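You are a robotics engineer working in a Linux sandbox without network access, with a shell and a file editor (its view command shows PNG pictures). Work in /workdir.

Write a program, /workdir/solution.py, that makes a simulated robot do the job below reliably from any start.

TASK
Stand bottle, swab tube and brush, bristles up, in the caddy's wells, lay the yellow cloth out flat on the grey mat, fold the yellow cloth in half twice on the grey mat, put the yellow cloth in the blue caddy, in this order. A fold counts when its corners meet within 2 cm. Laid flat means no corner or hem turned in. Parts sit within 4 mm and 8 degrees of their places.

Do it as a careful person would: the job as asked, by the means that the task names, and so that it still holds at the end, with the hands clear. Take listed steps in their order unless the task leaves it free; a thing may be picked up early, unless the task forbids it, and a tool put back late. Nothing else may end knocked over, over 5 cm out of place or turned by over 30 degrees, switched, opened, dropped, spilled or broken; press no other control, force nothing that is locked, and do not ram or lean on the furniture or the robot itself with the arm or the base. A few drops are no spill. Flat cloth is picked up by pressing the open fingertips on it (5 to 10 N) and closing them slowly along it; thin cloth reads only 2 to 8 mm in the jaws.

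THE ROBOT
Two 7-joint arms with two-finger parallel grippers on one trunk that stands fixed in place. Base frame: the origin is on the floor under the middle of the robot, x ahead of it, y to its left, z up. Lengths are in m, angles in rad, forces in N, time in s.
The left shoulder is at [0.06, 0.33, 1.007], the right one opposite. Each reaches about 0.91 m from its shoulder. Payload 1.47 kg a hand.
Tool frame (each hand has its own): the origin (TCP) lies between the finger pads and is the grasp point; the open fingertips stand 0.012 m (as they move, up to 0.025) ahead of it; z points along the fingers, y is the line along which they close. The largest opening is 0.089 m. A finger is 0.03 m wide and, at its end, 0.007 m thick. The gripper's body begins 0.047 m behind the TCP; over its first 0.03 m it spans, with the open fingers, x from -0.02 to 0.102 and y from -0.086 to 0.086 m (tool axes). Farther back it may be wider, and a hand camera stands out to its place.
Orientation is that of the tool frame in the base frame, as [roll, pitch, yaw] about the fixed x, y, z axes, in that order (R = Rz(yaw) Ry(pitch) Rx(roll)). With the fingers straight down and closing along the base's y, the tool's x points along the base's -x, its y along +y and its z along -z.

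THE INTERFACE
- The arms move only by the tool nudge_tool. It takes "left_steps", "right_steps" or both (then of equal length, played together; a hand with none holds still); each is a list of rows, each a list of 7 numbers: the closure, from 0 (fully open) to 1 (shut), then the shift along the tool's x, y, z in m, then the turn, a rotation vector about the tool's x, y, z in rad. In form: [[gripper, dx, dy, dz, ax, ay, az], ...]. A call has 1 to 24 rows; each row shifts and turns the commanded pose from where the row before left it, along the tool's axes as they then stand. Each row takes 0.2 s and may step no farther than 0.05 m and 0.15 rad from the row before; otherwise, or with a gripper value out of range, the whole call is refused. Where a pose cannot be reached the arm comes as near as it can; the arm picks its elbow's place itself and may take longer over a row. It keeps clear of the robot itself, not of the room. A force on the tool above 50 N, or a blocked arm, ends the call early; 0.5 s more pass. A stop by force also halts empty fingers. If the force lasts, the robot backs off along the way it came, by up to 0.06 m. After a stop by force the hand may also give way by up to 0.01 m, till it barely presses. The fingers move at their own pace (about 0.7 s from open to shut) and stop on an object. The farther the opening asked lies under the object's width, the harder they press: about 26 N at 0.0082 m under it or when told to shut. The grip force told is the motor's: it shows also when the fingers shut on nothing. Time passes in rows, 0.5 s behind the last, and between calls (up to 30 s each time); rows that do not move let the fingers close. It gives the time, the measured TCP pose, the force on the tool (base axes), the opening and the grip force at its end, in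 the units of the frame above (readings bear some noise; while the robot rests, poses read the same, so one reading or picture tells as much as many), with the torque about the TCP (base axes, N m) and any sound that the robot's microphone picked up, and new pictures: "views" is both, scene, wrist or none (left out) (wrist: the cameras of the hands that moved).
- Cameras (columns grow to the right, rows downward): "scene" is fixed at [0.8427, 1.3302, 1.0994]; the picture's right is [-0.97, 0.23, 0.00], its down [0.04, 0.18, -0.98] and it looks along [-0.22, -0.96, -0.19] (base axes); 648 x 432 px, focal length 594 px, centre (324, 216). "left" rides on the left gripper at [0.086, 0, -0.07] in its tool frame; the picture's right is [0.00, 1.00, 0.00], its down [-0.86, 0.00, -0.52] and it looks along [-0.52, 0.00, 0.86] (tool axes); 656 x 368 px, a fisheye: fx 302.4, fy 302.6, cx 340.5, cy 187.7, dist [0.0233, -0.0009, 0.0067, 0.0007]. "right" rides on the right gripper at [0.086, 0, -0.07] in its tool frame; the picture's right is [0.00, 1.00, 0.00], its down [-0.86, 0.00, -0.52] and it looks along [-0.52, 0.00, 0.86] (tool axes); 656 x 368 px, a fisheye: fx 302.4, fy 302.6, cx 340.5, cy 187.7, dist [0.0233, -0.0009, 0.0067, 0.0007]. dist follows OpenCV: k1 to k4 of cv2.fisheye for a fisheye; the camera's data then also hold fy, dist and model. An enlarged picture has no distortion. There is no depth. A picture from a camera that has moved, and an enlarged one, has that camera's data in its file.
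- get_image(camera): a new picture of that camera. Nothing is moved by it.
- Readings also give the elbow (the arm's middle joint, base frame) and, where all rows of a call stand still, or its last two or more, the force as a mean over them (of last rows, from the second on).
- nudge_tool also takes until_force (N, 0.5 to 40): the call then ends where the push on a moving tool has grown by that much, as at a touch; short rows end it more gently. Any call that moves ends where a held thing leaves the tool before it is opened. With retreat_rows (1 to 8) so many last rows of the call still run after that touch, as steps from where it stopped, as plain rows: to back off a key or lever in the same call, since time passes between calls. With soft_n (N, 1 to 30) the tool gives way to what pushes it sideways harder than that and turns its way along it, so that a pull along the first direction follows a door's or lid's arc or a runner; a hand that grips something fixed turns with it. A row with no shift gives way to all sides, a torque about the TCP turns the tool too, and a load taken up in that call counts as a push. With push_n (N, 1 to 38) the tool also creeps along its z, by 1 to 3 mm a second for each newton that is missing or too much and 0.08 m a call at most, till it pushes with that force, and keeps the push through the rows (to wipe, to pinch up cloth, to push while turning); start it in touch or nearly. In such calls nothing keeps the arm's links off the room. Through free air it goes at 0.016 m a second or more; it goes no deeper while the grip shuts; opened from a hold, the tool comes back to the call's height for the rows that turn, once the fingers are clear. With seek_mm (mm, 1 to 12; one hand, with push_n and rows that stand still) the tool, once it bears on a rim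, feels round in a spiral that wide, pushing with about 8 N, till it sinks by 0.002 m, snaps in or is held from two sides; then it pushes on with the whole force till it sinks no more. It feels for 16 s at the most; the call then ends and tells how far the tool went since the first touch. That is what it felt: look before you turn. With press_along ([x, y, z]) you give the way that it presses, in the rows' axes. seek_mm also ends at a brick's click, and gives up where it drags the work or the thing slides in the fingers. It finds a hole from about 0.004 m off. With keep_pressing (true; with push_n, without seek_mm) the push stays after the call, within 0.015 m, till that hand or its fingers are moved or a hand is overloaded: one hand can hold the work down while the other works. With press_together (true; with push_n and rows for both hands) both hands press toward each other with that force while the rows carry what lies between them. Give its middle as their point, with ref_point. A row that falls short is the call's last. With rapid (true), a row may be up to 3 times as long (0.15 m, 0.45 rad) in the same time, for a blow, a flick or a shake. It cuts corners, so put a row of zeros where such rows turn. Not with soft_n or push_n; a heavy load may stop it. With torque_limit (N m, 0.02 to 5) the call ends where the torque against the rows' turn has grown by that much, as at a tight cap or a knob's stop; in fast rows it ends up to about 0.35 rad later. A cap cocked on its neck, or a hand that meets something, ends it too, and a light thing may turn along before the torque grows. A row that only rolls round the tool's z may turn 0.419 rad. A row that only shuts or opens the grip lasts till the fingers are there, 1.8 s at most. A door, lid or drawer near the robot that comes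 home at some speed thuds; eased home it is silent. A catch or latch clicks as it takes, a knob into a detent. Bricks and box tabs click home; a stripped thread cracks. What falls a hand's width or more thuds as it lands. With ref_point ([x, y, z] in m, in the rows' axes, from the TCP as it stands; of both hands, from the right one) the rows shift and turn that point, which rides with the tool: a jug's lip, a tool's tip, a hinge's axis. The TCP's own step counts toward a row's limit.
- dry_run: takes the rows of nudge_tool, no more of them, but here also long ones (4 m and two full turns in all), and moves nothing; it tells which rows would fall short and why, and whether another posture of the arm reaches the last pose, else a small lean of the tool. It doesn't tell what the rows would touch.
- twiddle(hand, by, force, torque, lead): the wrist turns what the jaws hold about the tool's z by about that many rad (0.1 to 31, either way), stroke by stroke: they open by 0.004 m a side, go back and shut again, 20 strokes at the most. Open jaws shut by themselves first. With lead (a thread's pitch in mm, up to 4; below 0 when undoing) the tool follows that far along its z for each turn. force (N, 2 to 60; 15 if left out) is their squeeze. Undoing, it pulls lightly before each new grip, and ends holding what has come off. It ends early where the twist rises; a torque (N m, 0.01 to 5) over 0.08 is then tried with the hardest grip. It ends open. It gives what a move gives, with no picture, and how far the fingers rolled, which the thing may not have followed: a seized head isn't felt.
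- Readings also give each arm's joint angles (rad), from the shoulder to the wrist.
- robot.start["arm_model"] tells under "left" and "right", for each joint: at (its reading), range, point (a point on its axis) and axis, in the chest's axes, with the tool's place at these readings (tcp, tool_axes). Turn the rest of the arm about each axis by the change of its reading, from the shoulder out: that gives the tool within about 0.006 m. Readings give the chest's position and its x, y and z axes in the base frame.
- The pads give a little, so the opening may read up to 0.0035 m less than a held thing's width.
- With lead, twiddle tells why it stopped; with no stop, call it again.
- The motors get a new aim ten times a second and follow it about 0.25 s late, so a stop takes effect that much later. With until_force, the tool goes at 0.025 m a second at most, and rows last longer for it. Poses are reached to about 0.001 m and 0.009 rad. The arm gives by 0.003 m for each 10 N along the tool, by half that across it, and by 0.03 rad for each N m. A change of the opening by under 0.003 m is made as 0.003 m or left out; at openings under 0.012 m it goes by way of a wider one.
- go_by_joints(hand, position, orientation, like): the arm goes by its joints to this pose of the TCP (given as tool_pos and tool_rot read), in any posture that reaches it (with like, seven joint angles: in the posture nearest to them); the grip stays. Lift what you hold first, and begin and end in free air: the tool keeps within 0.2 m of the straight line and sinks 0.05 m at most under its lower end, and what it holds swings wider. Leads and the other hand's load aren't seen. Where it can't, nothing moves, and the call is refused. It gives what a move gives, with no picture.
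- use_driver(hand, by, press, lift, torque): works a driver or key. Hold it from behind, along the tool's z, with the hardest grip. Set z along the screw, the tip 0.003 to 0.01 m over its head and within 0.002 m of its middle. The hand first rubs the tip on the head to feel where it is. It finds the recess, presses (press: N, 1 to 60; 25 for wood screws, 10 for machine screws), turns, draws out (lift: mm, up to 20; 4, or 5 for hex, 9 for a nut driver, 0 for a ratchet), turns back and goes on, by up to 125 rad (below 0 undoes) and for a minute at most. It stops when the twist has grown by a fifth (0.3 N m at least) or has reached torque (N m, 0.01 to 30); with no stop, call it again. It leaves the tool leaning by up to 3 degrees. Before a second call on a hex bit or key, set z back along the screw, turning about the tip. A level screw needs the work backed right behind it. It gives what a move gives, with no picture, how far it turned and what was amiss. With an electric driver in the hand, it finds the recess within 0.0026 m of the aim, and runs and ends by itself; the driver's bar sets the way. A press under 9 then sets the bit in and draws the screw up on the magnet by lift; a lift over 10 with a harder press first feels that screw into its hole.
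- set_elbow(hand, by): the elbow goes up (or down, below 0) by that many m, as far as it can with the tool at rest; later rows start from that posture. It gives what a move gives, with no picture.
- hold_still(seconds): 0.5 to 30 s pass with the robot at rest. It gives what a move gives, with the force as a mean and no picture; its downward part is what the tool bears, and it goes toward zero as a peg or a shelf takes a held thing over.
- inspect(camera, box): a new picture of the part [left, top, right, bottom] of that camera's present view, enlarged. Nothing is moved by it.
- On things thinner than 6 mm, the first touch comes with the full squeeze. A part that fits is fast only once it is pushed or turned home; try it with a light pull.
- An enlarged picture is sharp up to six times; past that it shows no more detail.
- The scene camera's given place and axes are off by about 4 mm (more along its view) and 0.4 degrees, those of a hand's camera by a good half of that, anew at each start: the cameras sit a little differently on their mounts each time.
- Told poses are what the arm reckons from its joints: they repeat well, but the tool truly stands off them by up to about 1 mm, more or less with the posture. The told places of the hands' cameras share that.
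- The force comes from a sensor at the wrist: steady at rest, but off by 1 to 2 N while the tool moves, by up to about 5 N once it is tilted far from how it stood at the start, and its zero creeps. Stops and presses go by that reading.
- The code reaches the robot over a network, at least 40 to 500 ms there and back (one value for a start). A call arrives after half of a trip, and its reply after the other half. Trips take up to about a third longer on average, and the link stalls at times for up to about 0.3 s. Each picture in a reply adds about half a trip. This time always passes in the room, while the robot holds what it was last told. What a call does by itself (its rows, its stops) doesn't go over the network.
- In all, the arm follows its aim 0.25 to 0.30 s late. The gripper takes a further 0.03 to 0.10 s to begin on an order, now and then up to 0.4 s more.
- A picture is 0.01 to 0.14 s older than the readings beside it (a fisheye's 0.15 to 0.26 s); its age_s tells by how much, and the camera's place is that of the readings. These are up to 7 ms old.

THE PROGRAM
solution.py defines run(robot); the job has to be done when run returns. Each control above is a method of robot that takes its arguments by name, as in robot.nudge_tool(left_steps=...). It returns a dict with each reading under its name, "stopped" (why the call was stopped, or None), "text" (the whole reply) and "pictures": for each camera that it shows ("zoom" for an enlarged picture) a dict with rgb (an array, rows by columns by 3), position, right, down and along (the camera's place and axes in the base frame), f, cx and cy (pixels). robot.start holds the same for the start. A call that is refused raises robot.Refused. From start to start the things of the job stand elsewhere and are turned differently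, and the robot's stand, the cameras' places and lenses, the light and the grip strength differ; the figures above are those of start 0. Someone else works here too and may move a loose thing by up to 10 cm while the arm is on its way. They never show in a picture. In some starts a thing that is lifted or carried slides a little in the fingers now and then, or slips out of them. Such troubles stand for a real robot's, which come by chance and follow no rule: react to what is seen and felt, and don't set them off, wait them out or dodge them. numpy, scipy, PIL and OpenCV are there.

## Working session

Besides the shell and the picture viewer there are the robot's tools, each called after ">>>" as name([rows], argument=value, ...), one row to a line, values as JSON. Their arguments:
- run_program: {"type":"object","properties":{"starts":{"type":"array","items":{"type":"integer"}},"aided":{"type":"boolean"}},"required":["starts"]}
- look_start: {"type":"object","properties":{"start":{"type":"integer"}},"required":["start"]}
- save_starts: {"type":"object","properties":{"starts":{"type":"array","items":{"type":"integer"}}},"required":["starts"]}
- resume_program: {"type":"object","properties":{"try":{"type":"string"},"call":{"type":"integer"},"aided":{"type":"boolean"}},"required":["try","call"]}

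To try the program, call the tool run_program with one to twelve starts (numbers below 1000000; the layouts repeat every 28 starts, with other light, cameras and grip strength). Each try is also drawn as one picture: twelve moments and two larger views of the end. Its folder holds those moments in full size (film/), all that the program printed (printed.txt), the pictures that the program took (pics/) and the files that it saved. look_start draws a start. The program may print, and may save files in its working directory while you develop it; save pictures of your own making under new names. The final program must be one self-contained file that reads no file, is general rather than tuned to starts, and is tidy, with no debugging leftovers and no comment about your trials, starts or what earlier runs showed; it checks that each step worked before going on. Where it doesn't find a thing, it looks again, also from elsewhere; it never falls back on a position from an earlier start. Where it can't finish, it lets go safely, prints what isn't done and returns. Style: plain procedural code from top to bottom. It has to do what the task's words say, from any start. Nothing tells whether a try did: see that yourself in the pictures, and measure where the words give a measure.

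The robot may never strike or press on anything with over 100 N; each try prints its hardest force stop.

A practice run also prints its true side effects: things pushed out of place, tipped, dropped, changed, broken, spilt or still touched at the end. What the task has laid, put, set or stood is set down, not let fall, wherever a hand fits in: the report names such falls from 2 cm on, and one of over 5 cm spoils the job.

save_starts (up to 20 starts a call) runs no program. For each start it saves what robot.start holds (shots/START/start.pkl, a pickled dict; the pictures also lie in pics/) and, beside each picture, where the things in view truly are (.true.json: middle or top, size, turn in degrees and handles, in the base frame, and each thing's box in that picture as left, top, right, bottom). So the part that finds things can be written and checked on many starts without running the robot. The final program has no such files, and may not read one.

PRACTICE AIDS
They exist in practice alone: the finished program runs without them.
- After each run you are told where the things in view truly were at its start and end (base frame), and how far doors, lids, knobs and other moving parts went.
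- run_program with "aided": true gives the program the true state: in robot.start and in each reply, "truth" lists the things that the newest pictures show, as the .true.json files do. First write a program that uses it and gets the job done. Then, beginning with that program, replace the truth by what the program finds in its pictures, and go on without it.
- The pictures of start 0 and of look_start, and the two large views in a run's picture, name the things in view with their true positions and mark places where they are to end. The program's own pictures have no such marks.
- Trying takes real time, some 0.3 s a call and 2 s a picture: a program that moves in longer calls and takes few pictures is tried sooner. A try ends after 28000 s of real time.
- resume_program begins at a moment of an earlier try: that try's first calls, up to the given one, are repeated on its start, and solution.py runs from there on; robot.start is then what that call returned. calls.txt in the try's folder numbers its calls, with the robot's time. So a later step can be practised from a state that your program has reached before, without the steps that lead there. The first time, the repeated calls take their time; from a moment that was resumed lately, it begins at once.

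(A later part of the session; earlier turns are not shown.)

```bash
cd /workdir && sed -n 1,345p src/cloth_move.py
```

```text
# ---------------------------------------------------------------- taking hold of the cloth

OFF = 0.005  # how far beyond the cloth's edge the outer finger comes down
DEPTH = 0.033  # how far inside that edge the inner finger does
ONE_LAYER = 0.0027  # the jaws read less than this on a ridge of a single layer


def holds_cloth(hand):
    return GRIP[hand] == 1 and width(hand) > 0.0005


def fingertips(hand):
    p, R = pose(hand)
    return p + tip_ahead(width(hand)) * R[:, 2]


def heading_of(hand):
    return outward(hand, pose(hand)[0]) + twist(hand, *pose(hand))


def touch_pose(hand, xy, heading, opening, roll=np.eye(3), least=0.0):
    """The least leaning tool pose that has the fingertips on the bench about xy and the hand clear, or None."""
    for tilt in np.arange(least, least + 0.8, 0.025) * np.sign(np.cos(heading - outward(hand, xy))):
        R = roll @ lean(heading, tilt)
        touch = tip_ahead(opening) * R[:, 2] - np.clip(0.08 * tilt, -0.012, 0.012) * R[:, 0]
        p = vec(xy - touch[:2], WORLD["table"] + 0.002 + tip_drop(R, opening))
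        if spare_reach(hand, p + 0.05 * UP, R) > 0.005:
            free = abs(twist(hand, p, R)) < 2.7 and xy[0] > WORLD["edge"] + 0.02 and clearance(p, R, opening, obstacles(None)) > 0.004
            return (p, R) if free else None
    return None


def stroke_pose(hand, xy, way, opening, roll=np.eye(3)):
    """Likewise, with the fingers closing along way and the camera on whichever side of that line the arm can take."""
    sides = np.sign(cross(way, xy - SHOULDER[hand][:2])) * vec(1, -1)
    return next(filter(None, (touch_pose(hand, xy, bearing(way) + side * np.pi / 2, opening, roll) for side in sides)), None)


def step_roll(edge, gap):
    """The roll that keeps the outer finger on the mat while the inner one, so far from it, stands on an edge's layers."""
    return rotv(edge.get("thick", 0) / (max(gap, 0.016) + 0.007) * np.cross(vec(edge["inward"], 0), UP))


def pinch_pose(hand, edge, side, depth=DEPTH):
    """The pose for pinching an edge or corner along its inward line, the camera on the given side of that line."""
    xy, heading = edge["at"] + (depth - OFF) / 2 * edge["inward"], bearing(edge["inward"]) + side * np.pi / 2
    return touch_pose(hand, xy, heading, depth + OFF, step_roll(edge, depth + OFF), edge.get("tilt", 0.0))


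def glide(by, to, rows, **options):
    """Shift hands, hand -> vector, while their closure goes to a value."""
    steps = {h: [[g, *(by[h] @ pose(h)[1] / rows), 0, 0, 0] for g in np.linspace(GRIP[h], to, rows + 1)[1:]] for h in by}
    GRIP.update(dict.fromkeys(by, to))
    return play(steps, **options)


def touch_down(hand, p, R):
    """Come down from just above a pose till the fingertips bear on the bench."""
    move({hand: [(vec(p[:2], pose(hand)[0][2]), R), (p + 0.02 * UP, R)]}, step=0.015)
    go(hand, p - 0.008 * UP, R, step=0.005, until_force=3)


def downward(hands, force):
    """The options of a call in which these hands keep pressing on the bench."""
    return {"push_n": force, "press_along": unit(sum(-UP @ pose(h)[1] for h in hands)).tolist()}


def lift(hands):
    move({h: [(within_reach(h, pose(h)[0] + 0.06 * UP, pose(h)[1]), pose(h)[1])] for h in hands}, step=0.015)


def hover(hand, p, R):
    """Go over a pose with open fingers and look at the cloth from there."""
    if not holds_cloth(other(hand)):
        make_room(hand, p)
    GRIP[hand] = 0.0
    low = norm(pose(hand)[0] - p) < 0.08
    travel(hand, p + 0.05 * UP, R, over=0.05 if low else 0.17, rest=2)
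    return see_cloth(picture(hand), p, 0.12, 0.0006)


def rows_through(gaps, poses):
    """The rows that take a hand from the first of these openings and poses through the others."""
    return [[closure(gap), *((p1 - p0) @ R0), *Rot.from_matrix(R0.T @ R1).as_rotvec()]
            for gap, (p0, R0), (p1, R1) in zip(gaps[1:], poses, poses[1:])]


def nip(grips, edge, opening):
    """Press the fingertips down about an edge, hand -> pose, and push it toward the inner fingers, which stay where they are."""
    gaps, rows = np.linspace(opening, 0, int(opening / 0.0045) + 1), {}
    for hand, (p, R) in grips.items():
        unrolled = step_roll(edge, opening).T @ R
        inner = [step_roll(edge, gap) @ (vec(gap / 2 * edge["inward"], 0) + tip_ahead(opening) * unrolled[:, 2]) for gap in gaps]
        poses = [(p + inner[0] - finger, step_roll(edge, gap) @ unrolled) for gap, finger in zip(gaps, inner)]
        rows[hand] = rows_through(gaps, poses)
        GRIP[hand] = closure(opening)
        touch_down(hand, p, R)
    press = downward(grips, 7)
    jaws(list(grips), closure(opening), rows=2, **press)
    for hand in grips: show('pressed', hand); print('    moment', NOW[hand + '_moment'], 'tipz', round(fingertips(hand)[2], 4))  # DEV
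    GRIP.update(dict.fromkeys(grips, 1.0))
    play(rows, **press)
    for hand in grips: show('nipped', hand); print('    moment', NOW[hand + '_moment'], 'tipz', round(fingertips(hand)[2], 4))  # DEV


def pinch(hand, edge, side, depths):
    """Pinch up the cloth at an edge or corner, deeper at each try; returns the depth that held, or None."""
    for depth in depths:
        grip = pinch_pose(hand, edge, side, depth)
        view = grip and hover(hand, *grip)
        if view is None:
            return None
        if "doubt" in edge:
            tip = tip_near(tips(view), edge, 0.02)
            seen = view["line"][np.argmin(np.linalg.norm(view["line"] - edge["at"], axis=1))] if tip is None else tip["at"]
        else:
            line = edge["at"] + np.outer(np.arange(-0.03, 0.03, 0.0005), edge["inward"])
            inside = sample(view, view["mask"], line) > 0.5
            seen = edge["at"] if inside.all() else line[np.argmax(inside)]
        snap('p'); print('   hover', hand, edge["at"], seen - edge["at"], round(np.arccos(min(1,-grip[1][2, 2])), 2))  # DEV
        edge, moved = dict(edge, at=seen), norm(seen - edge["at"])
        grip = pinch_pose(hand, edge, side, depth)
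        if grip is None or moved > 0.02:
            return None
        nip({hand: grip}, edge, depth + OFF)
        shift(hand, 0.008 * UP, rest=1)
        print('   pinched', hand, depth, width(hand))  # DEV
        if width(hand) > 0.0015:
            return depth
        release([hand])
    return None


def release(hands, aside=0.018):
    """Open the hands, each gliding outward so that its inner finger does not push the cloth, and lift them."""
    ways = {h: unit(pose(h)[1][:2, 1]) for h in hands}
    glide({h: vec(aside * way * np.sign(way @ (pose(h)[0][:2] - on_mat(0, 0))), 0) for h, way in ways.items()}, closure(0.036), 4)
    lift(hands)


def tip_pose(xy, height, R):
    """The tool pose that has the lowest corner of the shut fingertips so high over the mat at xy."""
    return vec(xy - tip_ahead(0) * R[:2, 2], WORLD["table"] + 0.002 + height + tip_drop(R, 0)), R


def hold_pose(hand, xy, height, heading, tilt=0.0, roll=np.eye(3)):
    """Likewise, for a tool that leans toward heading by tilt, is rolled so, and leans from the shoulder as much as the arm needs."""
    axis = vec(toward(outward(hand, xy) - np.pi / 2), 0)
    for angle in np.arange(0, 1.3, 0.03):
        p, R = tip_pose(xy, height, roll @ rotv(angle * axis) @ lean(heading, tilt))
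        if spare_reach(hand, p, R) > 0.02:
            break
    return within_reach(hand, p, R), R


def draw(steps, step=0.022, rest=0):
    """Move hands that hold the cloth through steps, each hand -> pose; False if one lost it or did not arrive."""
    hands = list(steps[0])
    for _ in range(2):
        move({h: [s[h] for s in steps] for h in hands}, step=step, turn=0.12, rest=rest)
        short = [max(norm(pose(h)[0] - s[h][0]) for h in hands) for s in steps]
        if short[-1] > 0.015 or not all(map(holds_cloth, hands)): show('DRAW FAILED'); print('   ', [(NOW[h + "_joint angles"], steps[-1][h][0]) for h in hands], [l for l in NOW['text'].split('\n') if not l.startswith(('left_', 'right_', 'chest'))])  # DEV
        if NOW["stopped"] or short[-1] < 0.015 or not all(map(holds_cloth, hands)):
            break
        # An arm could not turn its hand that far: the fingertips go on with the hands turned as they are.
        steps = [{h: (p + tip_ahead(0) * (R - pose(h)[1])[:, 2], pose(h)[1]) for h, (p, R) in s.items()} for s in steps[np.argmin(short):]]
    return short[-1] < 0.015 and all(map(holds_cloth, hands))


def put_down():
    """Let go of whatever the hands still hold, after drawing it down on to the mat if it hangs."""
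    shut, hands = [h for h in HANDS if GRIP[h] == 1], [h for h in HANDS if holds_cloth(h)]
    if any(fingertips(h)[2] > WORLD["table"] + 0.045 for h in hands):
        height = min(fingertips(h)[2] for h in hands) - WORLD["table"]
        spots = ((0.09, max(height, 0.12), 0.5), (0.09, 0.015, 0))
        if len(hands) == 1:
            shut, GRIP[other(hands[0])] = hands, 0.0
            park(other(hands[0]))
            spots = ((-0.06, max(height, 0.25), 0.5), (0.04, 0.1, 0.2), (0.14, 0.015, 0))
        sides = SIGN if len(hands) == 2 else {hands[0]: 1}
        draw([{h: hold_pose(h, on_mat(-0.04, sides[h] * y), z, share * heading_of(h)) for h in hands} for y, z, share in spots])
        WORLD["cloth"] = on_mat(0, 0)
    if shut:
        release(shut)


# ---------------------------------------------------------------- laying the cloth out

def gather(hand, xy, heading, opening):
    """Press the open fingertips on the cloth about xy and close them, which raises a ridge between them; False if none is held."""
    grip = touch_pose(hand, xy, heading, opening)
    view = grip and hover(hand, *grip)
    if view is None or sample(view, view["mask"], [xy])[0] < 0.5:
        return False
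    GRIP[hand] = closure(opening)
    touch_down(hand, *grip)
    jaws(hand, GRIP[hand], rows=2, push_n=6)
    jaws(hand, 1.0, rows=10, push_n=6)
    shift(hand, 0.012 * UP, rest=1)
    print('   gathered', hand, xy, 'w', width(hand), near_corner(fingertips(hand)[:2]))  # DEV
    return holds_cloth(hand)


def trail():
    """Hang the cloth from the left hand and draw it out over the mat, so that its hems run straight from the hand."""
    start, way, first = fingertips("left")[:2], toward(1.35), on_mat(-0.06, -0.175)
    spots = [(start + 0.3 * (on_mat(0, 0) - start), 0.28), (on_mat(-0.06, 0), 0.44), (first, 0.44)]
    spots += [(first + run * way, height) for run, height in ((0.02, 0.385), (0.14, 0.24), (0.27, 0.11), (0.41, 0.02), (0.395, 0.012))]
    headings = np.full(len(spots), bearing(way) - np.pi / 2)
    headings[0] = (headings[0] + heading_of("left")) / 2
    WORLD["cloth"] = on_mat(0, 0)
    return draw([{"left": hold_pose("left", xy, height, heading)} for (xy, height), heading in zip(spots, headings)], 0.025)


def abreast(xy, height, span, turn, headings):
    """Poses of both hands, span apart across the direction turn about xy, or as much nearer to the robot as the arms need."""
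    poses = {h: hold_pose(h, xy + SIGN[h] * span / 2 * toward(turn + np.pi / 2), height, headings[h]) for h in HANDS}
    return poses if min(spare_reach(h, *poses[h]) for h in HANDS) > 0.018 else abreast(xy - vec(0.004, 0), height, span, turn, headings)


def hoist(xy, height, turn, headings):
    """Lift the cloth by both hands till they stand abreast with some slack between them; returns their span, or None."""
    middle, across = (fingertips("left") + fingertips("right"))[:2] / 2, (fingertips("left") - fingertips("right"))[:2]
    askew, twists = wrap(bearing(across) - turn - np.pi / 2), {h: heading_of(h) - headings[h] for h in HANDS}
    WORLD["cloth"] = on_mat(0, 0)
    steps = [abreast(middle + t * (xy - middle), 0.04 + t * (height - 0.04), norm(across) - 0.002 - 0.012 * np.sqrt(t),
                     turn + (1 - t) * askew, {h: headings[h] + (1 - t) * twists[h] for h in HANDS}) for t in np.linspace(0.1, 1, 6)]
    return norm(across) - 0.014 if draw(steps, rest=3) else None


def lay_out(away):
    """Hang the cloth taut from both hands and lay it on the mat, the held hem ending on the near side or, with away, the far side."""
    ahead, turn, hang = 1 if away else -1, WORLD["mat"][2], on_mat(-0.04, -0.01)
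    headings = {h: turn - ahead * SIGN[h] * np.pi / 4 for h in HANDS}

    def pull():
        return (NOW["right_ft_force"][1] - NOW["left_ft_force"][1]) / 2

    WORLD["held_away"] = away
    span = hoist(hang, 0.35, turn, headings)
    if span is None:
        return
    slack = pull()
    while pull() - slack < 1.2 and span < SIDE - 0.044:
        span += 0.006
        if not draw([abreast(hang, 0.35, span, turn, headings)], rest=3):
            return
    print(f'   span {span:.3f} pull {pull() - slack:.2f}')  # DEV
    span -= 0.004 if pull() - slack > 1.2 else 0.001
    inset = np.clip(SIDE - 0.052 - span, 0, 0.04)  # how much farther inside its corner the left hand holds
    end, aside = ahead * (SIDE / 2 - 0.023 - inset / 2) - 0.006, np.clip(2 * (span - 0.255), 0, 0.07) - 0.004 - inset / 2
    way = ((0.29, 0.32, 0), (0.29, 0.275, 0), (0.245, 0.23, 0), (0.16, 0.145, 0), (0.07, 0.065, 0), (-0.006, 0.028, 0), (0, 0.018, 0.002))
    draw([abreast(on_mat(end - ahead * back, aside), height, span - loose, turn + ahead * inset / span, headings)
          for back, height, loose in way], 0.02)
    cl('laid')  # DEV


def open_out(view, reach):
    """Take the trailed cloth's far edge, so far from the left hand, and lay the cloth down drawn away from the robot.

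    That uncovers the near one of the hems that run from the left hand. False if the left hand no longer holds the cloth.
    """
    held, turn = fingertips("left")[:2], WORLD["mat"][2] + 0.3
    arm = max(view["line"] - held, key=lambda arm: arm[0] - 10 * abs(norm(arm) - reach))
    heading = bearing(arm) + np.pi / 2
    if gather("right", held + arm - 0.016 * toward(heading), heading, 0.05):
        headings, end = {"left": turn - 0.3, "right": turn}, on_mat(0.07, 0.055)
        span = hoist(end - 0.2 * toward(turn), 0.34, turn, headings)
        way = ((0.26, 0.3), (0.22, 0.24), (0.15, 0.15), (0.07, 0.07), (0, 0.018))
        if span is None or not draw([abreast(end - back * toward(turn), height, span, turn, headings) for back, height in way], 0.02):
            return False
    if GRIP["right"] == 1:
        release(["right"])
    return holds_cloth("left")


def next_corner(view):
    """The tip that passes for the other end of a hem whose one end the left hand holds, or None."""
    held, found = fingertips("left")[:2], []
    for tip in tips(view):
        arm = held - tip["at"]
        angle = wrap(bearing(tip["inward"]) - bearing(arm))
        print('    kite', tip["at"], round(norm(arm), 3), round(angle, 2), round(float(tip["doubt"]), 1), near_corner(tip["at"]))  # DEV
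        if (0.18 < norm(arm) < 0.29 and 0.33 < abs(angle) < 1.05 and angle * cross(arm, view["middle"] - tip["at"]) > 0
                and tip["doubt"] < SURE and pinch_pose("right", tip, -1)):
            found.append(dict(tip, away=angle > 0))
    return min(found, key=lambda tip: tip["doubt"], default=None)


def tease_out(tip, side):
    """Press on a tip and slide it outward, so that the cloth behind it lies low; returns the tip where it then is."""
    by = -min(0.07, tip["at"][0] - WORLD["edge"] - 0.05) * tip["inward"]
    grip = touch_pose("left", tip["at"] + 0.003 * tip["inward"], bearing(tip["inward"]) + side * np.pi / 2, 0.003)
    if grip is None or not pinch_pose("left", dict(tip, at=tip["at"] + by), side):
        return tip
    GRIP["left"] = closure(0.003)
    travel("left", grip[0] + 0.03 * UP, grip[1])
    touch_down("left", *grip)
    shift("left", vec(by, 0), step=0.006, push_n=4)
    lift(["left"])
    cl('teased'); print('   wanted', tip["at"] + by)  # DEV
    return dict(tip, at=tip["at"] + by)


def take_top_layer(view):
    """Get hold of a folded cloth's top layer near its loose corners; where more layers come along, draw them out and try again."""
    inward = -unit(vec(1, 1))
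    for opening in (0.046, 0.032, 0.04, 0.028):
        xy = view["line"][np.argmin(view["line"] @ inward)] + 0.05 * inward
        if gather("left", xy, bearing(inward) + np.pi / 2, opening) and (width("left") < ONE_LAYER or not trail()):
            break
        put_down()
        view = find_cloth()
    return holds_cloth("left")


def take_first(view, lays):
    """Get hold of the likeliest corner with the left hand; now and then of the top layer alone, as corners may lie on one another."""
    found = [(tip, side) for tip in view["tips"] for side in (1, -1) if pinch_pose("left", tip, side)]
    if found and lays % 4 != 3:
        tip, side = min(found, key=lambda pair: pair[0]["doubt"] + 25 * max(norm(pair[0]["at"] - SHOULDER["left"][:2]), 0.62))
        print('  first', tip["at"], round(tip["doubt"], 1), side, near_corner(tip["at"]))  # DEV
        return pinch("left", tease_out(tip, side), side, (DEPTH, 0.04, 0.052))
    xy, inward = jutting_part(view)
    return gather("left", xy + 0.05 * inward, bearing(inward) + np.pi / 2, 0.046)


def spread_by_one(view, folds, lays):
    """Draw the cloth out by its likeliest corner till a second corner shows, and lay it by these two."""
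    park("right")
    if (take_top_layer(view) if folds else take_first(view, lays)) and trail():
        for reach in (0.23, 0.19, 0.25, None):
            GRIP["right"], held = 0.0, fingertips("left")[:2]
            travel("right", *view_pose("right", np.maximum(held - vec(0.166, 0.27), [WORLD["edge"], -1]), 0.42, 0.1), rest=2)
            view = see_cloth(picture("right"), held - vec(0.026, 0.21), 0.3)
            snap('k')  # DEV
            second = view and next_corner(view)
            if second and pinch("right", second, -1, (DEPTH, 0.04, 0.052)):
                return lay_out(second["away"])
            if not (view and reach and open_out(view, reach)):
                return


def one_hem(view, a, b):
    """Whether two tips pass for the ends of one hem: both look like corners, and the outline runs straight between them."""
```

```bash
cd /workdir && sed -n 345,674p src/cloth_move.py
```

```text
    """Whether two tips pass for the ends of one hem: both look like corners, and the outline runs straight between them."""
    line = np.roll(view["line"], -a["index"], 0)
    bulge = min(gap_to_segment(part, a["at"], b["at"]).max() for part in np.split(line, [(b["index"] - a["index"]) % len(line) or 1]))
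    return 0.255 < norm(a["at"] - b["at"]) < SIDE + 0.014 and a["doubt"] + b["doubt"] < 2 * SURE and bulge < 0.02


def spread_by_two(view):
    """Lay the cloth anew by the two ends of a hem, if possible not the one held last; False if there is no such pair."""
    print('  tips', [(t["at"], round(float(t["doubt"]), 1), near_corner(t["at"])) for t in view["tips"] if t["doubt"] < 5])  # DEV
    pairs = []
    for a, b in product(view["tips"], repeat=2):
        across = a["at"] - b["at"]
        turns = [cross(unit(across), t["inward"]) for t in (a, b)]
        if (unit(across)[1] > 0.45 and turns[0] * turns[1] > 0 and one_hem(view, a, b)
                and pinch_pose("left", a, 1) and pinch_pose("right", b, -1)):
            away = bool(turns[0] > 0)
            pairs.append((a["doubt"] + b["doubt"] - 60 * norm(across) + 3 * (away == WORLD.get("held_away", True)), a, b, away))
    if pairs:
        _, a, b, away = min(pairs, key=lambda pair: pair[0])
        print('  pair', a["at"], b["at"], round(a["doubt"], 1), round(b["doubt"], 1), away)  # DEV
        if pinch("right", b, -1, (DEPTH, 0.04, 0.052)) and pinch("left", a, 1, (DEPTH, 0.04, 0.052)):
            lay_out(away)
    return bool(pairs)


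def slide(strokes):
    """Press on the cloth with shut fingers and slide it, hand -> (from, to, heading); False if that is out of reach."""
    grips = {}
    for hand, (start, end, heading) in strokes.items():
        far = max((start, end), key=lambda xy: norm(xy - SHOULDER[hand][:2]))
        grip = touch_pose(hand, far, heading, 0.003)
        if grip is None:
            return False
        grips[hand] = (grip[0] + vec(start - far, 0), grip[1])
    for hand, (p, R) in grips.items():
        GRIP[hand] = closure(0.003)
        travel(hand, p + 0.03 * UP, R)
        touch_down(hand, p, R)
    paths = {h: [(pose(h)[0] + vec(end - start, 0), pose(h)[1])] for h, (start, end, _) in strokes.items()}
    move(paths, step=0.006, **downward(strokes, 7))
    show('slid'); cl('slid')  # DEV
    lift(strokes)
    return True


def smooth(square, corners, inset):
    """Press so far inside both tips of a hem and slide them to the corners of a square on the mat; False if they are too far off."""
    if None in corners:
        return False
    mat = WORLD["mat"]
    turn = np.clip(square[2] - mat[2], -0.05, 0.05)
    room = (MAT - SIDE * (np.cos(turn) + abs(np.sin(turn)))) / 2 - 0.012
    middle = np.clip((square[:2] - mat[:2]) @ toward(mat[2] + vec(0, np.pi / 2)), -room, room)
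    goals = corners_of(vec(on_mat(*middle), mat[2] + turn))
    moves = [goal["at"] - tip["at"] for tip, goal in zip(corners, goals)]
    print('  strokes', [np.round(m * 1000) for m in moves])  # DEV

    def stroke(hand, k):
        """A tip that lies off the mat is pressed farther in, since the fingers would catch on the mat's edge."""
        inward = goals[k]["inward"]
        start = corners[k]["at"] + max(inset, 1.5 * (0.012 - margin_on_mat(corners[k]["at"]))) * inward
        return start, start + moves[k], bearing(inward) + SIGN[hand] * np.pi / 2

    hems = sorted(({"right": 0, "left": 3}, {"right": 1, "left": 2}),
                  key=lambda hem: sum(moves[k] @ goals[k]["inward"] - norm(moves[k]) / 2 for k in hem.values()))
    return any(max(norm(moves[k]) for k in hem.values()) < 0.08 and slide({h: stroke(h, k) for h, k in hem.items()}) for hem in hems)


def unhook(square, xy):
    """Slide the hem whose corner at xy is turned under over the edge of the bench or of the mat and back, which turns the corner out."""
    way, left = toward(square[2]) * np.sign((xy - square[:2]) @ toward(square[2])), toward(square[2] + np.pi / 2)
    brink = on_mat(0, 0)[0] - WORLD["edge"] if way[0] < 0 else MAT / 2
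    by = (brink - SIDE / 2 + 0.075 - (square[:2] - on_mat(0, 0)) @ way) * way

    def pair(along, start, end):
        spots = {h: square[:2] + along * way + SIGN[h] * (SIDE / 2 - 0.03) * left for h in HANDS}
        return {h: (xy + start * by, xy + end * by, 0.0) for h, xy in spots.items()}

    print('  unhook', xy)  # DEV
    return (any(slide(pair(SIDE / 2 - behind, 0, 1)) for behind in ((0.105,) if way[0] < 0 else (0.07, 0.09, 0.11, 0.13)))
            and slide(pair(0.03 - SIDE / 2, 1, 0)))


def pat(hand, xy, way, height):
    """Sweep a curled edge outward along way, at a height over the mat, and press it flat at xy."""
    grip = stroke_pose(hand, xy, way, 0.003)
    if grip is not None:
        p, R = grip
        make_room(hand, p)
        GRIP[hand] = closure(0.003)
        travel(hand, p + vec(-0.078 * way, 0.045), R, over=0.07 if norm(pose(hand)[0] - p) < 0.2 else 0.17)
        move({hand: [(p + vec(-0.075 * way, height), R), (p + vec(-0.012 * way, height), R), (p + (height + 0.002) * UP, R)]}, step=0.008)
        go(hand, p - 0.004 * UP, R, step=0.004, until_force=4)
        jaws(hand, GRIP[hand], rows=3, push_n=6)
        lift([hand])
    return grip is not None


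def tidy(view, square, corners, count):
    """Give a cloth that lies nearly flat one more touch, after so many others; False if none can be given."""
    gaps = [((view["line"] - corner["at"]) @ corner["inward"]).min() for corner in corners_of(square)]
    missing = [gap * (tip is None or tip["doubt"] > 2.6 or gap > 0.03) for gap, tip in zip(gaps, corners)]
    gap, corner = max(missing), corners_of(square)[np.argmax(missing)]
    print('   gaps', np.round(gaps, 3))  # DEV
    if gap > 0.008 and count == 5:
        print('  sweep', corner["at"])  # DEV
        hand = "left" if corner["at"][1] > square[1] or corner["at"][0] > square[0] else "right"
        return pat(hand, corner["at"] + 0.008 * corner["inward"], -corner["inward"], 0.004)
    if gap > 0.008 and count % 2 == 1 and unhook(square, corner["at"]):
        return True
    return smooth(square, corners, min(0.003 + 0.003 * count, 0.014)) or count == 0 and unhook(square, corner["at"])


# ---------------------------------------------------------------- folding the cloth and putting it away

PATIENCE = 1000  # after so many seconds with the cloth, it is not laid out anew
FAR_HOLD = 0.055  # how far from the loose hems the far hand holds the end for the second fold
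BEND = 0.014  # how much of the cloth's length that fold and the grip take up


def fold_lengthwise(square):
    """Pinch up the cloth's middle line with both hands, let the halves hang together and lay them down; False if it was lost."""
    opening, turn, ahead = 0.04, square[2], toward(WORLD["mat"][2])
    hems = {h: square[:2] + SIGN[h] * SIDE / 2 * toward(turn + np.pi / 2) for h in ("right", "left")}
    grips = {h: touch_pose(h, hems[h] + 0.02 * unit(square[:2] - hems[h]), turn - SIGN[h] * np.pi / 2, opening) for h in hems}
    for hand, grip in grips.items():
        view = grip and hover(hand, *grip)
        if view is None or np.linalg.norm(view["line"] - hems[hand], axis=1).min() > 0.012:
            return False
    for hand, (p, R) in grips.items():
        GRIP[hand] = closure(opening)
        touch_down(hand, p, R)
    jaws(HANDS, closure(opening), rows=2, push_n=7)
    jaws(HANDS, 1.0, rows=9, push_n=7)
    show('ridge')  # DEV
    middle = (fingertips("left") + fingertips("right"))[:2] / 2
    half, drop = norm(fingertips("left") - fingertips("right")) / 2 - 0.001, (SIDE - opening) / 2

    def both(xy, height, turn=WORLD["mat"][2], roll=0.0):
        rolled = rotv(roll * np.cross(vec(ahead, 0), UP))
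        return {h: hold_pose(h, xy + SIGN[h] * half * toward(turn + np.pi / 2), height, turn - SIGN[h] * np.pi / 2, 0, rolled)
                for h in HANDS}

    end = on_mat(-0.15 + opening / 2, 0)
    way = ((drop + 0.01, drop + 0.025, 0), (drop + 0.01, drop, 0), (0.09, 0.085, 0.1), (0.04, 0.04, 0.2), (0, 0.012, 0.3))
    if not (draw([both(middle, 0.012, turn)]) and draw([both(middle, 0.08, turn), both(middle, drop + 0.025)])
            and draw([both(end + back * ahead, height, roll=roll) for back, height, roll in way])):
        return False
    release(HANDS, 0.012)
    WORLD["cloth"] = end + 0.06 * ahead
    return True


def lower_and_release():
    """Give up a fold: bring both hands straight down to the mat and open them."""
    move({h: [(pose(h)[0] - max(fingertips(h)[2] - WORLD["table"] - 0.03, 0) * UP, pose(h)[1])] for h in HANDS}, step=0.02)
    release(HANDS)


def fold_across(view, depth):
    """Fold the right end of the once folded cloth on to its left end, a hand at each corner; False if it was not carried over."""
    middle, ahead, left, size = folded_box(view)
    end = {"at": middle - (size[1] / 2 - 0.002) * left, "inward": left, "thick": 0.0021}
    line = view["line"] - middle
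    hems = fit_line(line[(np.abs(line @ left) < size[1] / 2 - 0.025) & (line @ ahead > 0)])[1]
    way = unit(hems / (hems @ left) + 0.005 * ahead)
    # The near hand leans far forward, which keeps its body away from the other hand's.
    tilts, rolls = {"left": 0.0, "right": 1.0}, {"left": 0.8, "right": 0.4}
    places = {"left": size[0] / 2 - FAR_HOLD, "right": 0.018 - size[0] / 2}
    grips = {h: pinch_pose(h, dict(end, at=end["at"] + places[h] * ahead, tilt=tilts[h]), -1, depth) for h in HANDS}
    view = None not in grips.values() and hover("left", *grips["left"])
    if not view or np.linalg.norm(view["line"] - end["at"] - places["left"] * ahead, axis=1).min() > 0.008:
        return False
    p, R = grips["right"]
    GRIP["right"] = 0.0
    travel("right", p + vec(-0.09 * ahead, 0.04), R, over=0.12)
    go("right", p + 0.04 * UP, R, rest=1)
    done = norm(pose("right")[0] - p) < 0.045
    if done:
        nip(grips, end, depth + OFF)
        starts, run = {h: fingertips(h)[:2] for h in HANDS}, SIDE - 2 * depth - BEND

        def both(t):
            """The hands turn over with the cloth, so that the pinched hem falls open outward."""
            along, height = run / 2 * (1 - np.cos(t) * (1 - 0.08 * np.sin(t))), 0.013 + 0.009 * t / np.pi + 0.088 * np.sin(t)
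            turn = np.clip(t / 1.5 - 0.7, 0, 1) * vec(-ahead, 0)
            return {h: hold_pose(h, starts[h] + along * way, height, bearing(ahead), tilts[h], rotv(rolls[h] * turn)) for h in HANDS}

        done = draw([{h: (pose(h)[0] + 0.012 * UP, pose(h)[1]) for h in HANDS}], rest=2)
        cl('raised'); show('raised'); print('   joints', NOW['right_joint angles'])  # DEV
        done = done and width("left") > 0.0025 and draw([both(t) for t in np.linspace(0.25, np.pi, 12)], 0.02, rest=1)
        cl('down'); show('down')  # DEV
    if done:
        jaws(HANDS, closure(0.036), rows=4)
        cl('opened')  # DEV
        move({h: [(within_reach(h, pose(h)[0] + vec(0.045 * left, 0.03), pose(h)[1]), pose(h)[1])] for h in HANDS}, step=0.012)
        lift(HANDS)
        cl('folded')  # DEV
        WORLD.update(cloth=middle + SIDE / 4 * left, diagonal=unit(ahead + left))
    elif GRIP["right"] == 1:
        lower_and_release()
    shift("right", vec(-0.08 * ahead - 0.05 * left, 0.0))
    park("right")
    return done


def lies_in_tray(view):
    middle, ahead = tray()
    return np.abs((view["line"] - middle) @ toward(bearing(ahead) + vec(0, np.pi / 2))).max() < 0.115


def stow(view):
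    """Take the folded cloth by the corner where its folds meet and draw it over the wall into the tray; False if it is out of reach."""
    middle, ahead, left, size = folded_box(view)
    out = max((a * size[0] / 2 * ahead + b * size[1] / 2 * left for a in (-1, 1) for b in (-1, 1)), key=lambda v: -v @ WORLD["diagonal"])
    corner, inward, opening = middle + out, -unit(out), 0.06
    report(f"the cloth is folded twice, to {size[0]:.3f} by {size[1]:.3f} m")
    park("left")
    find_wells_again()
    grip = touch_pose("right", corner + 0.014 * inward, bearing(inward), opening)
    if grip is None:
        return False
    view = hover("right", *grip)
    if view is None or abs(((view["line"] - corner) @ inward).min()) > 0.02 or abs(cross(view["middle"] - corner, inward)) > 0.025:
        print('   moved?', view and (((view["line"] - corner) @ inward).min(), cross(view["middle"] - corner, inward)))  # DEV
        return True
    GRIP["right"] = closure(opening)
    touch_down("right", *grip)
    jaws("right", GRIP["right"], rows=2, push_n=4)
    jaws("right", 1.0, rows=12, push_n=4)
    show('corner', 'right')  # DEV
    goal, ahead = tray()
    left = ahead[::-1] * [-1, 1]
    way = ((-0.035, 0.28, 0.03, 1.1), (-0.008, 0.2, 0.05, 1.25), (0.006, 0.14, 0.065, 1.25), (0.01, 0.07, 0.085, 1.2), (0, 0.01, 0.08, 0.9),
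           (-0.04, -0.04, 0.045, 0.7), (-0.072, -0.072, 0.016, 0.7))
    way = [spot for spot in way[:-1] if spot[1] < (corner - goal) @ left] + [way[-1]]
    steps = [{"right": hold_pose("right", goal + x * ahead + y * left, height, bearing(ahead) + turn)} for x, y, height, turn in way]
    draw(steps, 0.02, rest=1)
    cl('in tray')  # DEV
    WORLD.update(diagonal=toward(heading_of("right")), cloth=fingertips("right")[:2] + 0.09 * toward(heading_of("right")))
    if fingertips("right")[2] < WORLD["table"] + 0.045:
        jaws("right", closure(0.03), rows=4)
        lift(["right"])
    return True


def hold_and_stroke(start, way, gaps, rises, force=6):
    """Hold the cloth down at start with one finger of the left hand while the other one goes to these gaps along way and rises."""
    rolls = [step_roll({"inward": -way, "thick": -rise}, gap) for gap, rise in zip(gaps, rises)]
    grip = stroke_pose("left", start + gaps[0] / 2 * way, way, gaps[0], rolls[0])
    if grip is None:
        return
    p, level = grip[0], rolls[0].T @ grip[1]
    fingers = [roll @ (tip_ahead(gap) * level[:, 2] - vec(gap / 2 * way, 0)) for gap, roll in zip(gaps, rolls)]
    make_room("left", p)
    GRIP["left"] = closure(gaps[0])
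    travel("left", p + 0.05 * UP, grip[1], over=0.07 if norm(pose("left")[0] - p) < 0.2 else 0.17)
    touch_down("left", *grip)
    jaws("left", GRIP["left"], rows=2, push_n=force)
    GRIP["left"] = closure(gaps[-1])
    play({"left": rows_through(gaps, [(-finger, roll @ level) for finger, roll in zip(fingers, rolls)])}, push_n=force)
    show('ironed', 'left'); cl('ironed')  # DEV
    lift(["left"])


def iron(start, way):
    """Sweep the rucks out from start along way, and press at the end."""
    hold_and_stroke(start, way, np.append(np.linspace(0.016, 0.072, 12), [0.072] * 4), np.append([0.0045] * 12, [0.002, 0, -0.002, -0.002]))


def draw_upper_half(view, by):
    """Hold the lower half of the twice folded cloth at its bare end and draw the upper half so far toward that end."""
    middle, _, left, size = folded_box(view)
    gaps = np.linspace(0.078, 0.078 - by, int(by / 0.004) + 1)
    hold_and_stroke(middle + (size[1] / 2 - 0.005) * left, -left, gaps, np.full(len(gaps), 0.0015))


def flatten_end(view, whole):
    """Iron the left end of the folded cloth: across its whole width or only toward its loose corners."""
    middle, ahead, left, size = folded_box(view)
    rough, end = rucks(view, 0.06) - middle, size[1] / 2
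    for along in (size[0] / 2 - 0.04, 0.025 - size[0] / 2) if whole else ():
        inmost = (rough[np.abs(rough @ ahead - along) < 0.045] @ left).min(initial=end)
        iron(middle + along * ahead + np.clip(inmost - 0.02, 0.015 - end, end - 0.084) * left, left)
    way = unit(ahead + left)
    iron(middle + size[0] / 2 * ahead + end * left - 0.088 * way, way)


def put_cloth_away():
    """Look at the cloth and take the next step that its state calls for, till it lies folded in the tray."""
    WORLD.update(cloth=WORLD["heap"][:, :2].mean(0) if len(WORLD["heap"]) else on_mat(0, 0), heap=np.zeros((0, 4)))
    until, half = NOW["time"] + PATIENCE, vec(SIDE / 2, SIDE)
    folds, lays, undone, touches = 0, 0, 0, 0  # touches counts what has been tried since the last lay or fold
    while True:
        view = find_cloth()
        snap('o'); print(f'LOOK folds {folds} area {view["area"] / SIDE ** 2:.3f} t={NOW["time"]:.0f}')  # DEV
        square = fit_square(view)
        corners = [tip_near(view["tips"], corner, 0.07) for corner in corners_of(square)]
        quarter, smooth_top = half / vec(1, 2), folds and not len(rucks(view, 0.06))
        short = min(shortfall(view), 2 * (folded_box(view)[3] - quarter)[1] + 0.014) if folds == 2 else 0.0
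        touches += 1
        if folds == 2 and lies_in_tray(view) and lies_folded(view, quarter, 0.018, 0.78):
            report("the folded cloth lies in the caddy")
            return
        if short > 0.013 and 1 < touches <= 5 and lies_folded(view, quarter, 0.025, 0.86):
            draw_upper_half(view, short - 0.004)
        elif folds == 2 and (touches == 1 or touches <= 4 and not smooth_top) and lies_folded(view, quarter, 0.025, 0.86):
            flatten_end(view, True)
        elif (folds == 2 and touches <= 8 and lies_folded(view, quarter, 0.01 + 0.002 * undone, 0.93 - 0.02 * undone)
              and short < 0.019 and not len(rucks(view, 0.09)) and stow(view)):
            pass
        elif (folds == 1 and touches <= 3 and lies_folded(view, vec(SIDE / 2, SIDE), vec(0.009, 0.013), 0.95 - 0.01 * touches)
              and (smooth_top or touches > 1) and margin_on_mat(view["line"]) > 0):
            half = folded_box(view)[3] if touches == 1 else half
            report(f"the cloth is folded once, to {half[0]:.3f} by {half[1]:.3f} m")
            flatten_end(view, False)
            if fold_across(view, 0.041 + 0.003 * touches):
                folds, touches = 2, 0
        elif touches <= 12 and lies_flat(view, corners, min(0.93 + 0.07 * touches + 0.15 * max(lays - 2, 0), 1.65)):
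            report("the cloth lies flat on the mat")
            if fold_lengthwise(square):
                folds, lays, touches = 1, 0, 0
        elif not (view["area"] > 0.89 * SIDE ** 2 and touches <= 9 and tidy(view, square, corners, touches - 1)):
            if NOW["time"] > until or lays >= 16:
                raise Trouble("the yellow cloth did not come to lie folded in the caddy")
            report("the fold is not good enough; spreading the cloth anew" if folds else "spreading the cloth")
            if folds or not spread_by_two(view):
                spread_by_one(view, folds, lays)
            folds, lays, undone, touches = 0, lays + 1, undone + (folds == 2), 0
        put_down()
```

```bash
cd /workdir && cat src/cloth_see.py; grep -n -A22 "^def park\|^def travel\|^def reach" src/base.py
```

```text
# ---------------------------------------------------------------- seeing the cloth

SIDE = 0.298
PITCH = 0.002  # the spacing of the points of an outline
SURE = 2.4  # the doubt below which a tip is taken for a true corner


def see_cloth(cam, centre, half, res=0.001):
    """The cloth in a top view: its mask, and its outline as evenly spaced points that run anticlockwise; or None."""
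    view = top_view(cam, WORLD["table"] + 0.003, centre, half, res)
    red, green, blue = cv2.split(view["rgb"])
    yellow = (np.minimum(red, green) - blue) / np.maximum(np.maximum(red, green), 0.05)
    x = view["origin"][0] + res * np.arange(len(red))[:, None]
    mask = view["seen"] & (yellow > np.where(x < WORLD["edge"], 0.5, 0.34)) & (red > 0.08) & (green < 1.1 * red)
    mask |= ~opened(view, ~mask, 0.014) & view["seen"] & (yellow > 0.12)  # the sheen on a crest is pale
    found = [m for m in patches(view, opened(view, mask, 0.003), 0.0006) if np.percentile(yellow[m], 70) > 0.5]
    if not found:
        return None
    mask = ndimage.binary_fill_holes(found[0])
    line = max(cv2.findContours(mask.astype(np.uint8), cv2.RETR_EXTERNAL, cv2.CHAIN_APPROX_NONE)[0], key=len)[:, 0, ::-1]
    line = view["origin"] + res * ndimage.gaussian_filter1d(line.astype(float), 1.2, axis=0, mode="wrap")
    if cross(line, np.roll(line, -1, 0)).sum() < 0:
        line = line[::-1]
    run = np.cumsum(np.linalg.norm(line - np.roll(line, 1, 0), axis=1))
    line = np.column_stack([np.interp(np.arange(0, run[-1], PITCH), run, line[:, i], period=run[-1]) for i in range(2)])
    free = sample(view, ndimage.binary_erosion(view["seen"], iterations=3), line) > 0.9
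    view.update(mask=mask, line=line, free=free, area=mask.sum() * res ** 2, middle=places(view, mask).mean(0))
    return view


def fit_line(points):
    """Middle and direction (from the first point on) of the line through points, and their scatter about it."""
    middle = points.mean(0)
    _, size, axes = np.linalg.svd(points - middle, full_matrices=False)
    return middle, axes[0] * np.sign(axes[0] @ (points[-1] - points[0])), size[1] / np.sqrt(len(points))


def meet(a, u, b, v):
    return a + u * cross(b - a, v) / cross(u, v)


def tips(view):
    """The outline's jutting points; doubt is low where one looks like a true corner that lies flat."""
    line, count = view["line"], len(view["line"])
    back, on = np.roll(line, 9, 0) - line, np.roll(line, -9, 0) - line
    angle = np.arctan2(cross(on, back), (on * back).sum(1)) % (2 * np.pi)
    shade = cv2.GaussianBlur(np.log(view["rgb"][..., 0] + 0.03), (0, 0), 0.0015 / view["res"])
    found = []
    for i in np.flatnonzero((angle == ndimage.minimum_filter1d(angle, 19, mode="wrap")) & (angle < 2.55)):
        arms = [(i + side * np.arange(3, 22)) % count for side in (-1, 1)]
        if not view["free"][np.hstack([arm[:12] for arm in arms])].all():
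            continue
        (a, u, rough_a), (b, v, rough_b) = (fit_line(line[arm[view["free"][arm]]]) for arm in arms)
        spread, inward = np.arctan2(cross(v, u), u @ v) % (2 * np.pi), unit(u + v)
        if spread > 2.7:
            continue
        blunt = norm(meet(a, u, b, v) - line[i]) if spread > 0.3 else 0.02
        patch = line[i] + np.array([r * toward(bearing(inward) + t * spread)
                                    for r in np.linspace(0.012, 0.045, 8) for t in np.linspace(-0.33, 0.33, 7)])
        doubt = (abs(spread - np.pi / 2) / 0.2 + max(blunt - 0.002, 0) / 0.003 + (rough_a + rough_b) / 0.0012
                 + sample(view, shade, patch).std() / 0.04)
        found.append({"at": meet(a, u, b, v) if blunt < 0.004 else line[i], "inward": inward, "doubt": doubt, "index": i})
    return found


def find_cloth():
    """The whole cloth from high above, looking where it was last and then all over the bench."""
    xy = WORLD["cloth"]
    views = [(hand, *v) for pair in zip(*map(survey_poses, HANDS)) for hand, v in zip(HANDS, pair)]
    for wide in [None, None, *views]:
        view = see_cloth(look(*wide), *BENCH, 0.003) if wide else {"middle": xy}
        for _ in range(3):
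            if view is None:
                break
            xy = view["middle"]
            view = see_cloth(look("left" if xy[1] > on_mat(0, 0.12)[1] else "right", xy - vec(0.115, 0), 0.45, 0.0), xy, 0.34)
            if view is not None and (view["free"].all() or norm(view["middle"] - xy) < 0.02):
                WORLD["cloth"] = view["middle"]
                view["tips"] = tips(view)
                return view
    raise Trouble("the yellow cloth was not found")


def jutting_part(view):
    """The point of the outline that is likeliest to be near a corner and easy to reach, and the way into the cloth from it."""
    line = view["line"]
    jut = np.linalg.norm(line - view["middle"], axis=1) - 0.6 * np.maximum(np.linalg.norm(line - SHOULDER["left"][:2], axis=1), 0.55)
    for tip in view["tips"]:
        jut[tip["index"]] += 0.012 * max(4 - tip["doubt"], 0) ** 2
    xy, body = line[np.argmax(jut)], places(view, view["mask"])
    return xy, unit(body[np.linalg.norm(body - xy, axis=1) < 0.06].mean(0) - xy)


def fit_square(view):
    """Middle and turn of the cloth-sized square on whose sides most of the outline lies."""
    line, offsets, best = view["line"] - view["middle"], np.arange(-0.06, 0.06, 0.0015), (-np.inf, None)
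    for turn in WORLD["mat"][2] + np.arange(-np.pi / 4, np.pi / 4, 0.012):
        axes = toward(turn + vec(0, np.pi / 2)).T
        beyond = np.abs((line @ axes.T)[..., None] - offsets) - SIDE / 2
        score = (np.exp(-(beyond / 0.004) ** 2) - (beyond > 0.008)).sum(0)
        if score.max(1).sum() > best[0]:
            best = (score.max(1).sum(), vec(view["middle"] + offsets[score.argmax(1)] @ axes, turn))
    return best[1]


def corners_of(square):
    """The near right, far right, far left and near left corner of a cloth-sized square."""
    ways = toward(square[2] + np.pi / 4 * vec(-3, -1, 1, 3)).T
    return [{"at": square[:2] + SIDE / np.sqrt(2) * way, "inward": -way} for way in ways]


def tip_near(found, corner, within):
    """The tip that best passes for a corner which is expected about there, or None."""
    near = [t for t in found if norm(t["at"] - corner["at"]) < within and t["inward"] @ corner["inward"] > 0.6]
    return min(near, key=lambda t: norm(t["at"] - corner["at"]) + 0.003 * t["doubt"], default=None)


def margin_on_mat(points):
    axes = toward(WORLD["mat"][2] + vec(0, np.pi / 2))
    return MAT / 2 - np.abs((points - on_mat(0, 0)) @ axes).max()


def lies_flat(view, corners, ease):
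    """Whether the cloth is on the mat with four flat corners and four straight hems of full length; ease widens the limits."""
    if None in corners:
        return False
    at = np.array([t["at"] for t in corners])
    sides = np.linalg.norm(at - np.roll(at, 1, 0), axis=1)
    dent = np.min([gap_to_segment(view["line"], at[k - 1], at[k]) for k in range(4)], 0).max()
    skew = abs(norm(at[0] - at[2]) - norm(at[1] - at[3]))
    print('   flat?', sides, f'dent {dent:.4f} skew {skew:.4f} margin {margin_on_mat(at):.4f}', [round(float(t["doubt"]), 1) for t in corners])  # DEV
    return (np.abs(sides - SIDE).max() < 0.01 * ease and dent < 0.007 * ease and skew < 0.016 * ease and margin_on_mat(view["line"]) > 0.004
            and max(t["doubt"] for t in corners) < 4.5 * ease and view["area"] > 0.94 * SIDE ** 2)


def folded_box(view):
    """The folded cloth as its middle, the directions ahead and to the left along its sides, and its size along these."""
    middle, way, length, breadth = box_of(view["line"])
    if abs(way[1]) < abs(way[0]):
        way, length, breadth = way[::-1] * [-1, 1], breadth, length
    left = way * np.sign(way[1])
    return middle, vec(left[1], -left[0]), left, vec(breadth, length)


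def relief(view):
    """How much brighter each place of the cloth is than what lies round it, and how far inside the outline it is."""
    inside = ndimage.distance_transform_edt(view["mask"]) * view["res"]
    weight = (inside > 0.003).astype(np.float32)
    shade = np.log(view["rgb"][..., 0] + 0.03) * weight
    fine, coarse = (cv2.GaussianBlur(shade, (0, 0), blur) / np.maximum(cv2.GaussianBlur(weight, (0, 0), blur), 0.001)
                    for blur in (0.0015 / view["res"], 0.006 / view["res"]))
    return fine - coarse, inside


def rucks(view, least):
    """The places well inside the outline where the shade changes so sharply, as it does at rucks and turned-in hems."""
    contrast, inside = relief(view)
    return places(view, (np.abs(contrast) > least) & (inside > 0.022))


def shortfall(view):
    """How far the upper half's hem, a dark line across the twice folded cloth, lies short of the left end; 0 if none shows."""
    middle, ahead, left, size = folded_box(view)
    backs = np.arange(0.008, 0.06, 0.001)
    grid = middle + np.linspace(-0.06, 0.06, 25)[:, None, None] * ahead + (size[1] / 2 - backs)[:, None] * left
    dark = -sample(view, relief(view)[0], grid)
    at = backs[dark.argmax(1)]
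    print(f'   hem {np.median(at):.3f} dark {np.median(dark.max(1)):.3f} scatter {np.median(np.abs(at - np.median(at))):.3f}')  # DEV
    return np.median(at) if np.median(dark.max(1)) > 0.025 and np.median(np.abs(at - np.median(at))) < 0.004 else 0.0


def lies_folded(view, size, over, fill):
    """Whether the outline is a rectangle of this size: no more than over too large, and filling its box so well."""
    found = folded_box(view)[3]
    print('   folded?', found - size, round(view["area"] / found.prod(), 3))  # DEV
    return np.all((found > size - 0.03) & (found < size + over)) and view["area"] > fill * found.prod()
185:def travel(hand, p, R, over=0.17, **options):
186-    """Go to a pose by a way that keeps the TCP so far over the bench between its ends."""
187-    p0, R0 = pose(hand)
188-    z = WORLD["table"] + over
189-    way = [(within_reach(hand, vec(p0[:2], z), R0), R0)] if p0[2] < z - 0.005 else []
190-    high = within_reach(hand, vec(p[:2], max(p[2], z)), R)
191-    last = [(p, R)] if norm(p - high) > 0.001 else []
192-    if abs(twist(hand, p, R)) < 1.7 and abs(twist(hand, p, R) - twist(hand, p0, R0)) < 2.4:
193-        if move({hand: way + [(high, R)] + last}, **options) or norm(pose(hand)[0] - p) < 0.01:
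194-            return NOW["stopped"]
195-        print('travel fell short', hand, pose(hand)[0], p, NOW[hand + "_joint angles"])  # DEV
196-        p0, R0 = pose(hand)
197-        way = [(within_reach(hand, vec(p0[:2], z), R0), R0)] if p0[2] < z - 0.005 else []
198-    if way:
199-        move({hand: way})
200-    unwind(hand, high, R)
201-    return move({hand: [(p, R)]}, **options)
202-
203-
204-def view_pose(hand, xy, height, heading=None):
205-    """The tool pose that puts the hand's camera so high over xy, or as near as the arm reaches."""
206-    R = lean(outward(hand, xy) if heading is None else heading, LOOK_TILT)
207-    return within_reach(hand, vec(xy[:2], WORLD["table"] + height) - R @ CAMERA, R), R
--
210:def park_pose(hand):
211-    xy = vec(0.62, 0.5) if hand == "left" else vec(0.5, -0.36)
212-    return vec(xy, WORLD["table"] + 0.26), lean(0, LOOK_TILT)
213-
214-
215:def park(hand, plain=False):
216-    """Send a hand to its own side; its arm is untwisted there if asked, or if it needs it."""
217-    if norm(pose(hand)[0] - park_pose(hand)[0]) > 0.02:
218-        travel(hand, *park_pose(hand))
219-    joints = NOW[hand + "_joint angles"]
220-    print('park', hand, joints)  # DEV
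221-    if plain or max(abs(joints[2]), abs(joints[4]), abs(joints[6])) > 1.6:
222-        unwind(hand, *park_pose(hand))
223-
224-
225-def other(hand):
226-    return "right" if hand == "left" else "left"
227-
228-
229-def make_room(hand, xy):
230-    """Send the other hand away if it is near where this one is going."""
231-    if gap_to_segment(pose(other(hand))[0][:2], pose(hand)[0][:2], xy[:2]) < 0.36:
232-        park(other(hand))
233-
234-
235-# ---------------------------------------------------------------- pictures
236-
237-def picture(hand):
```

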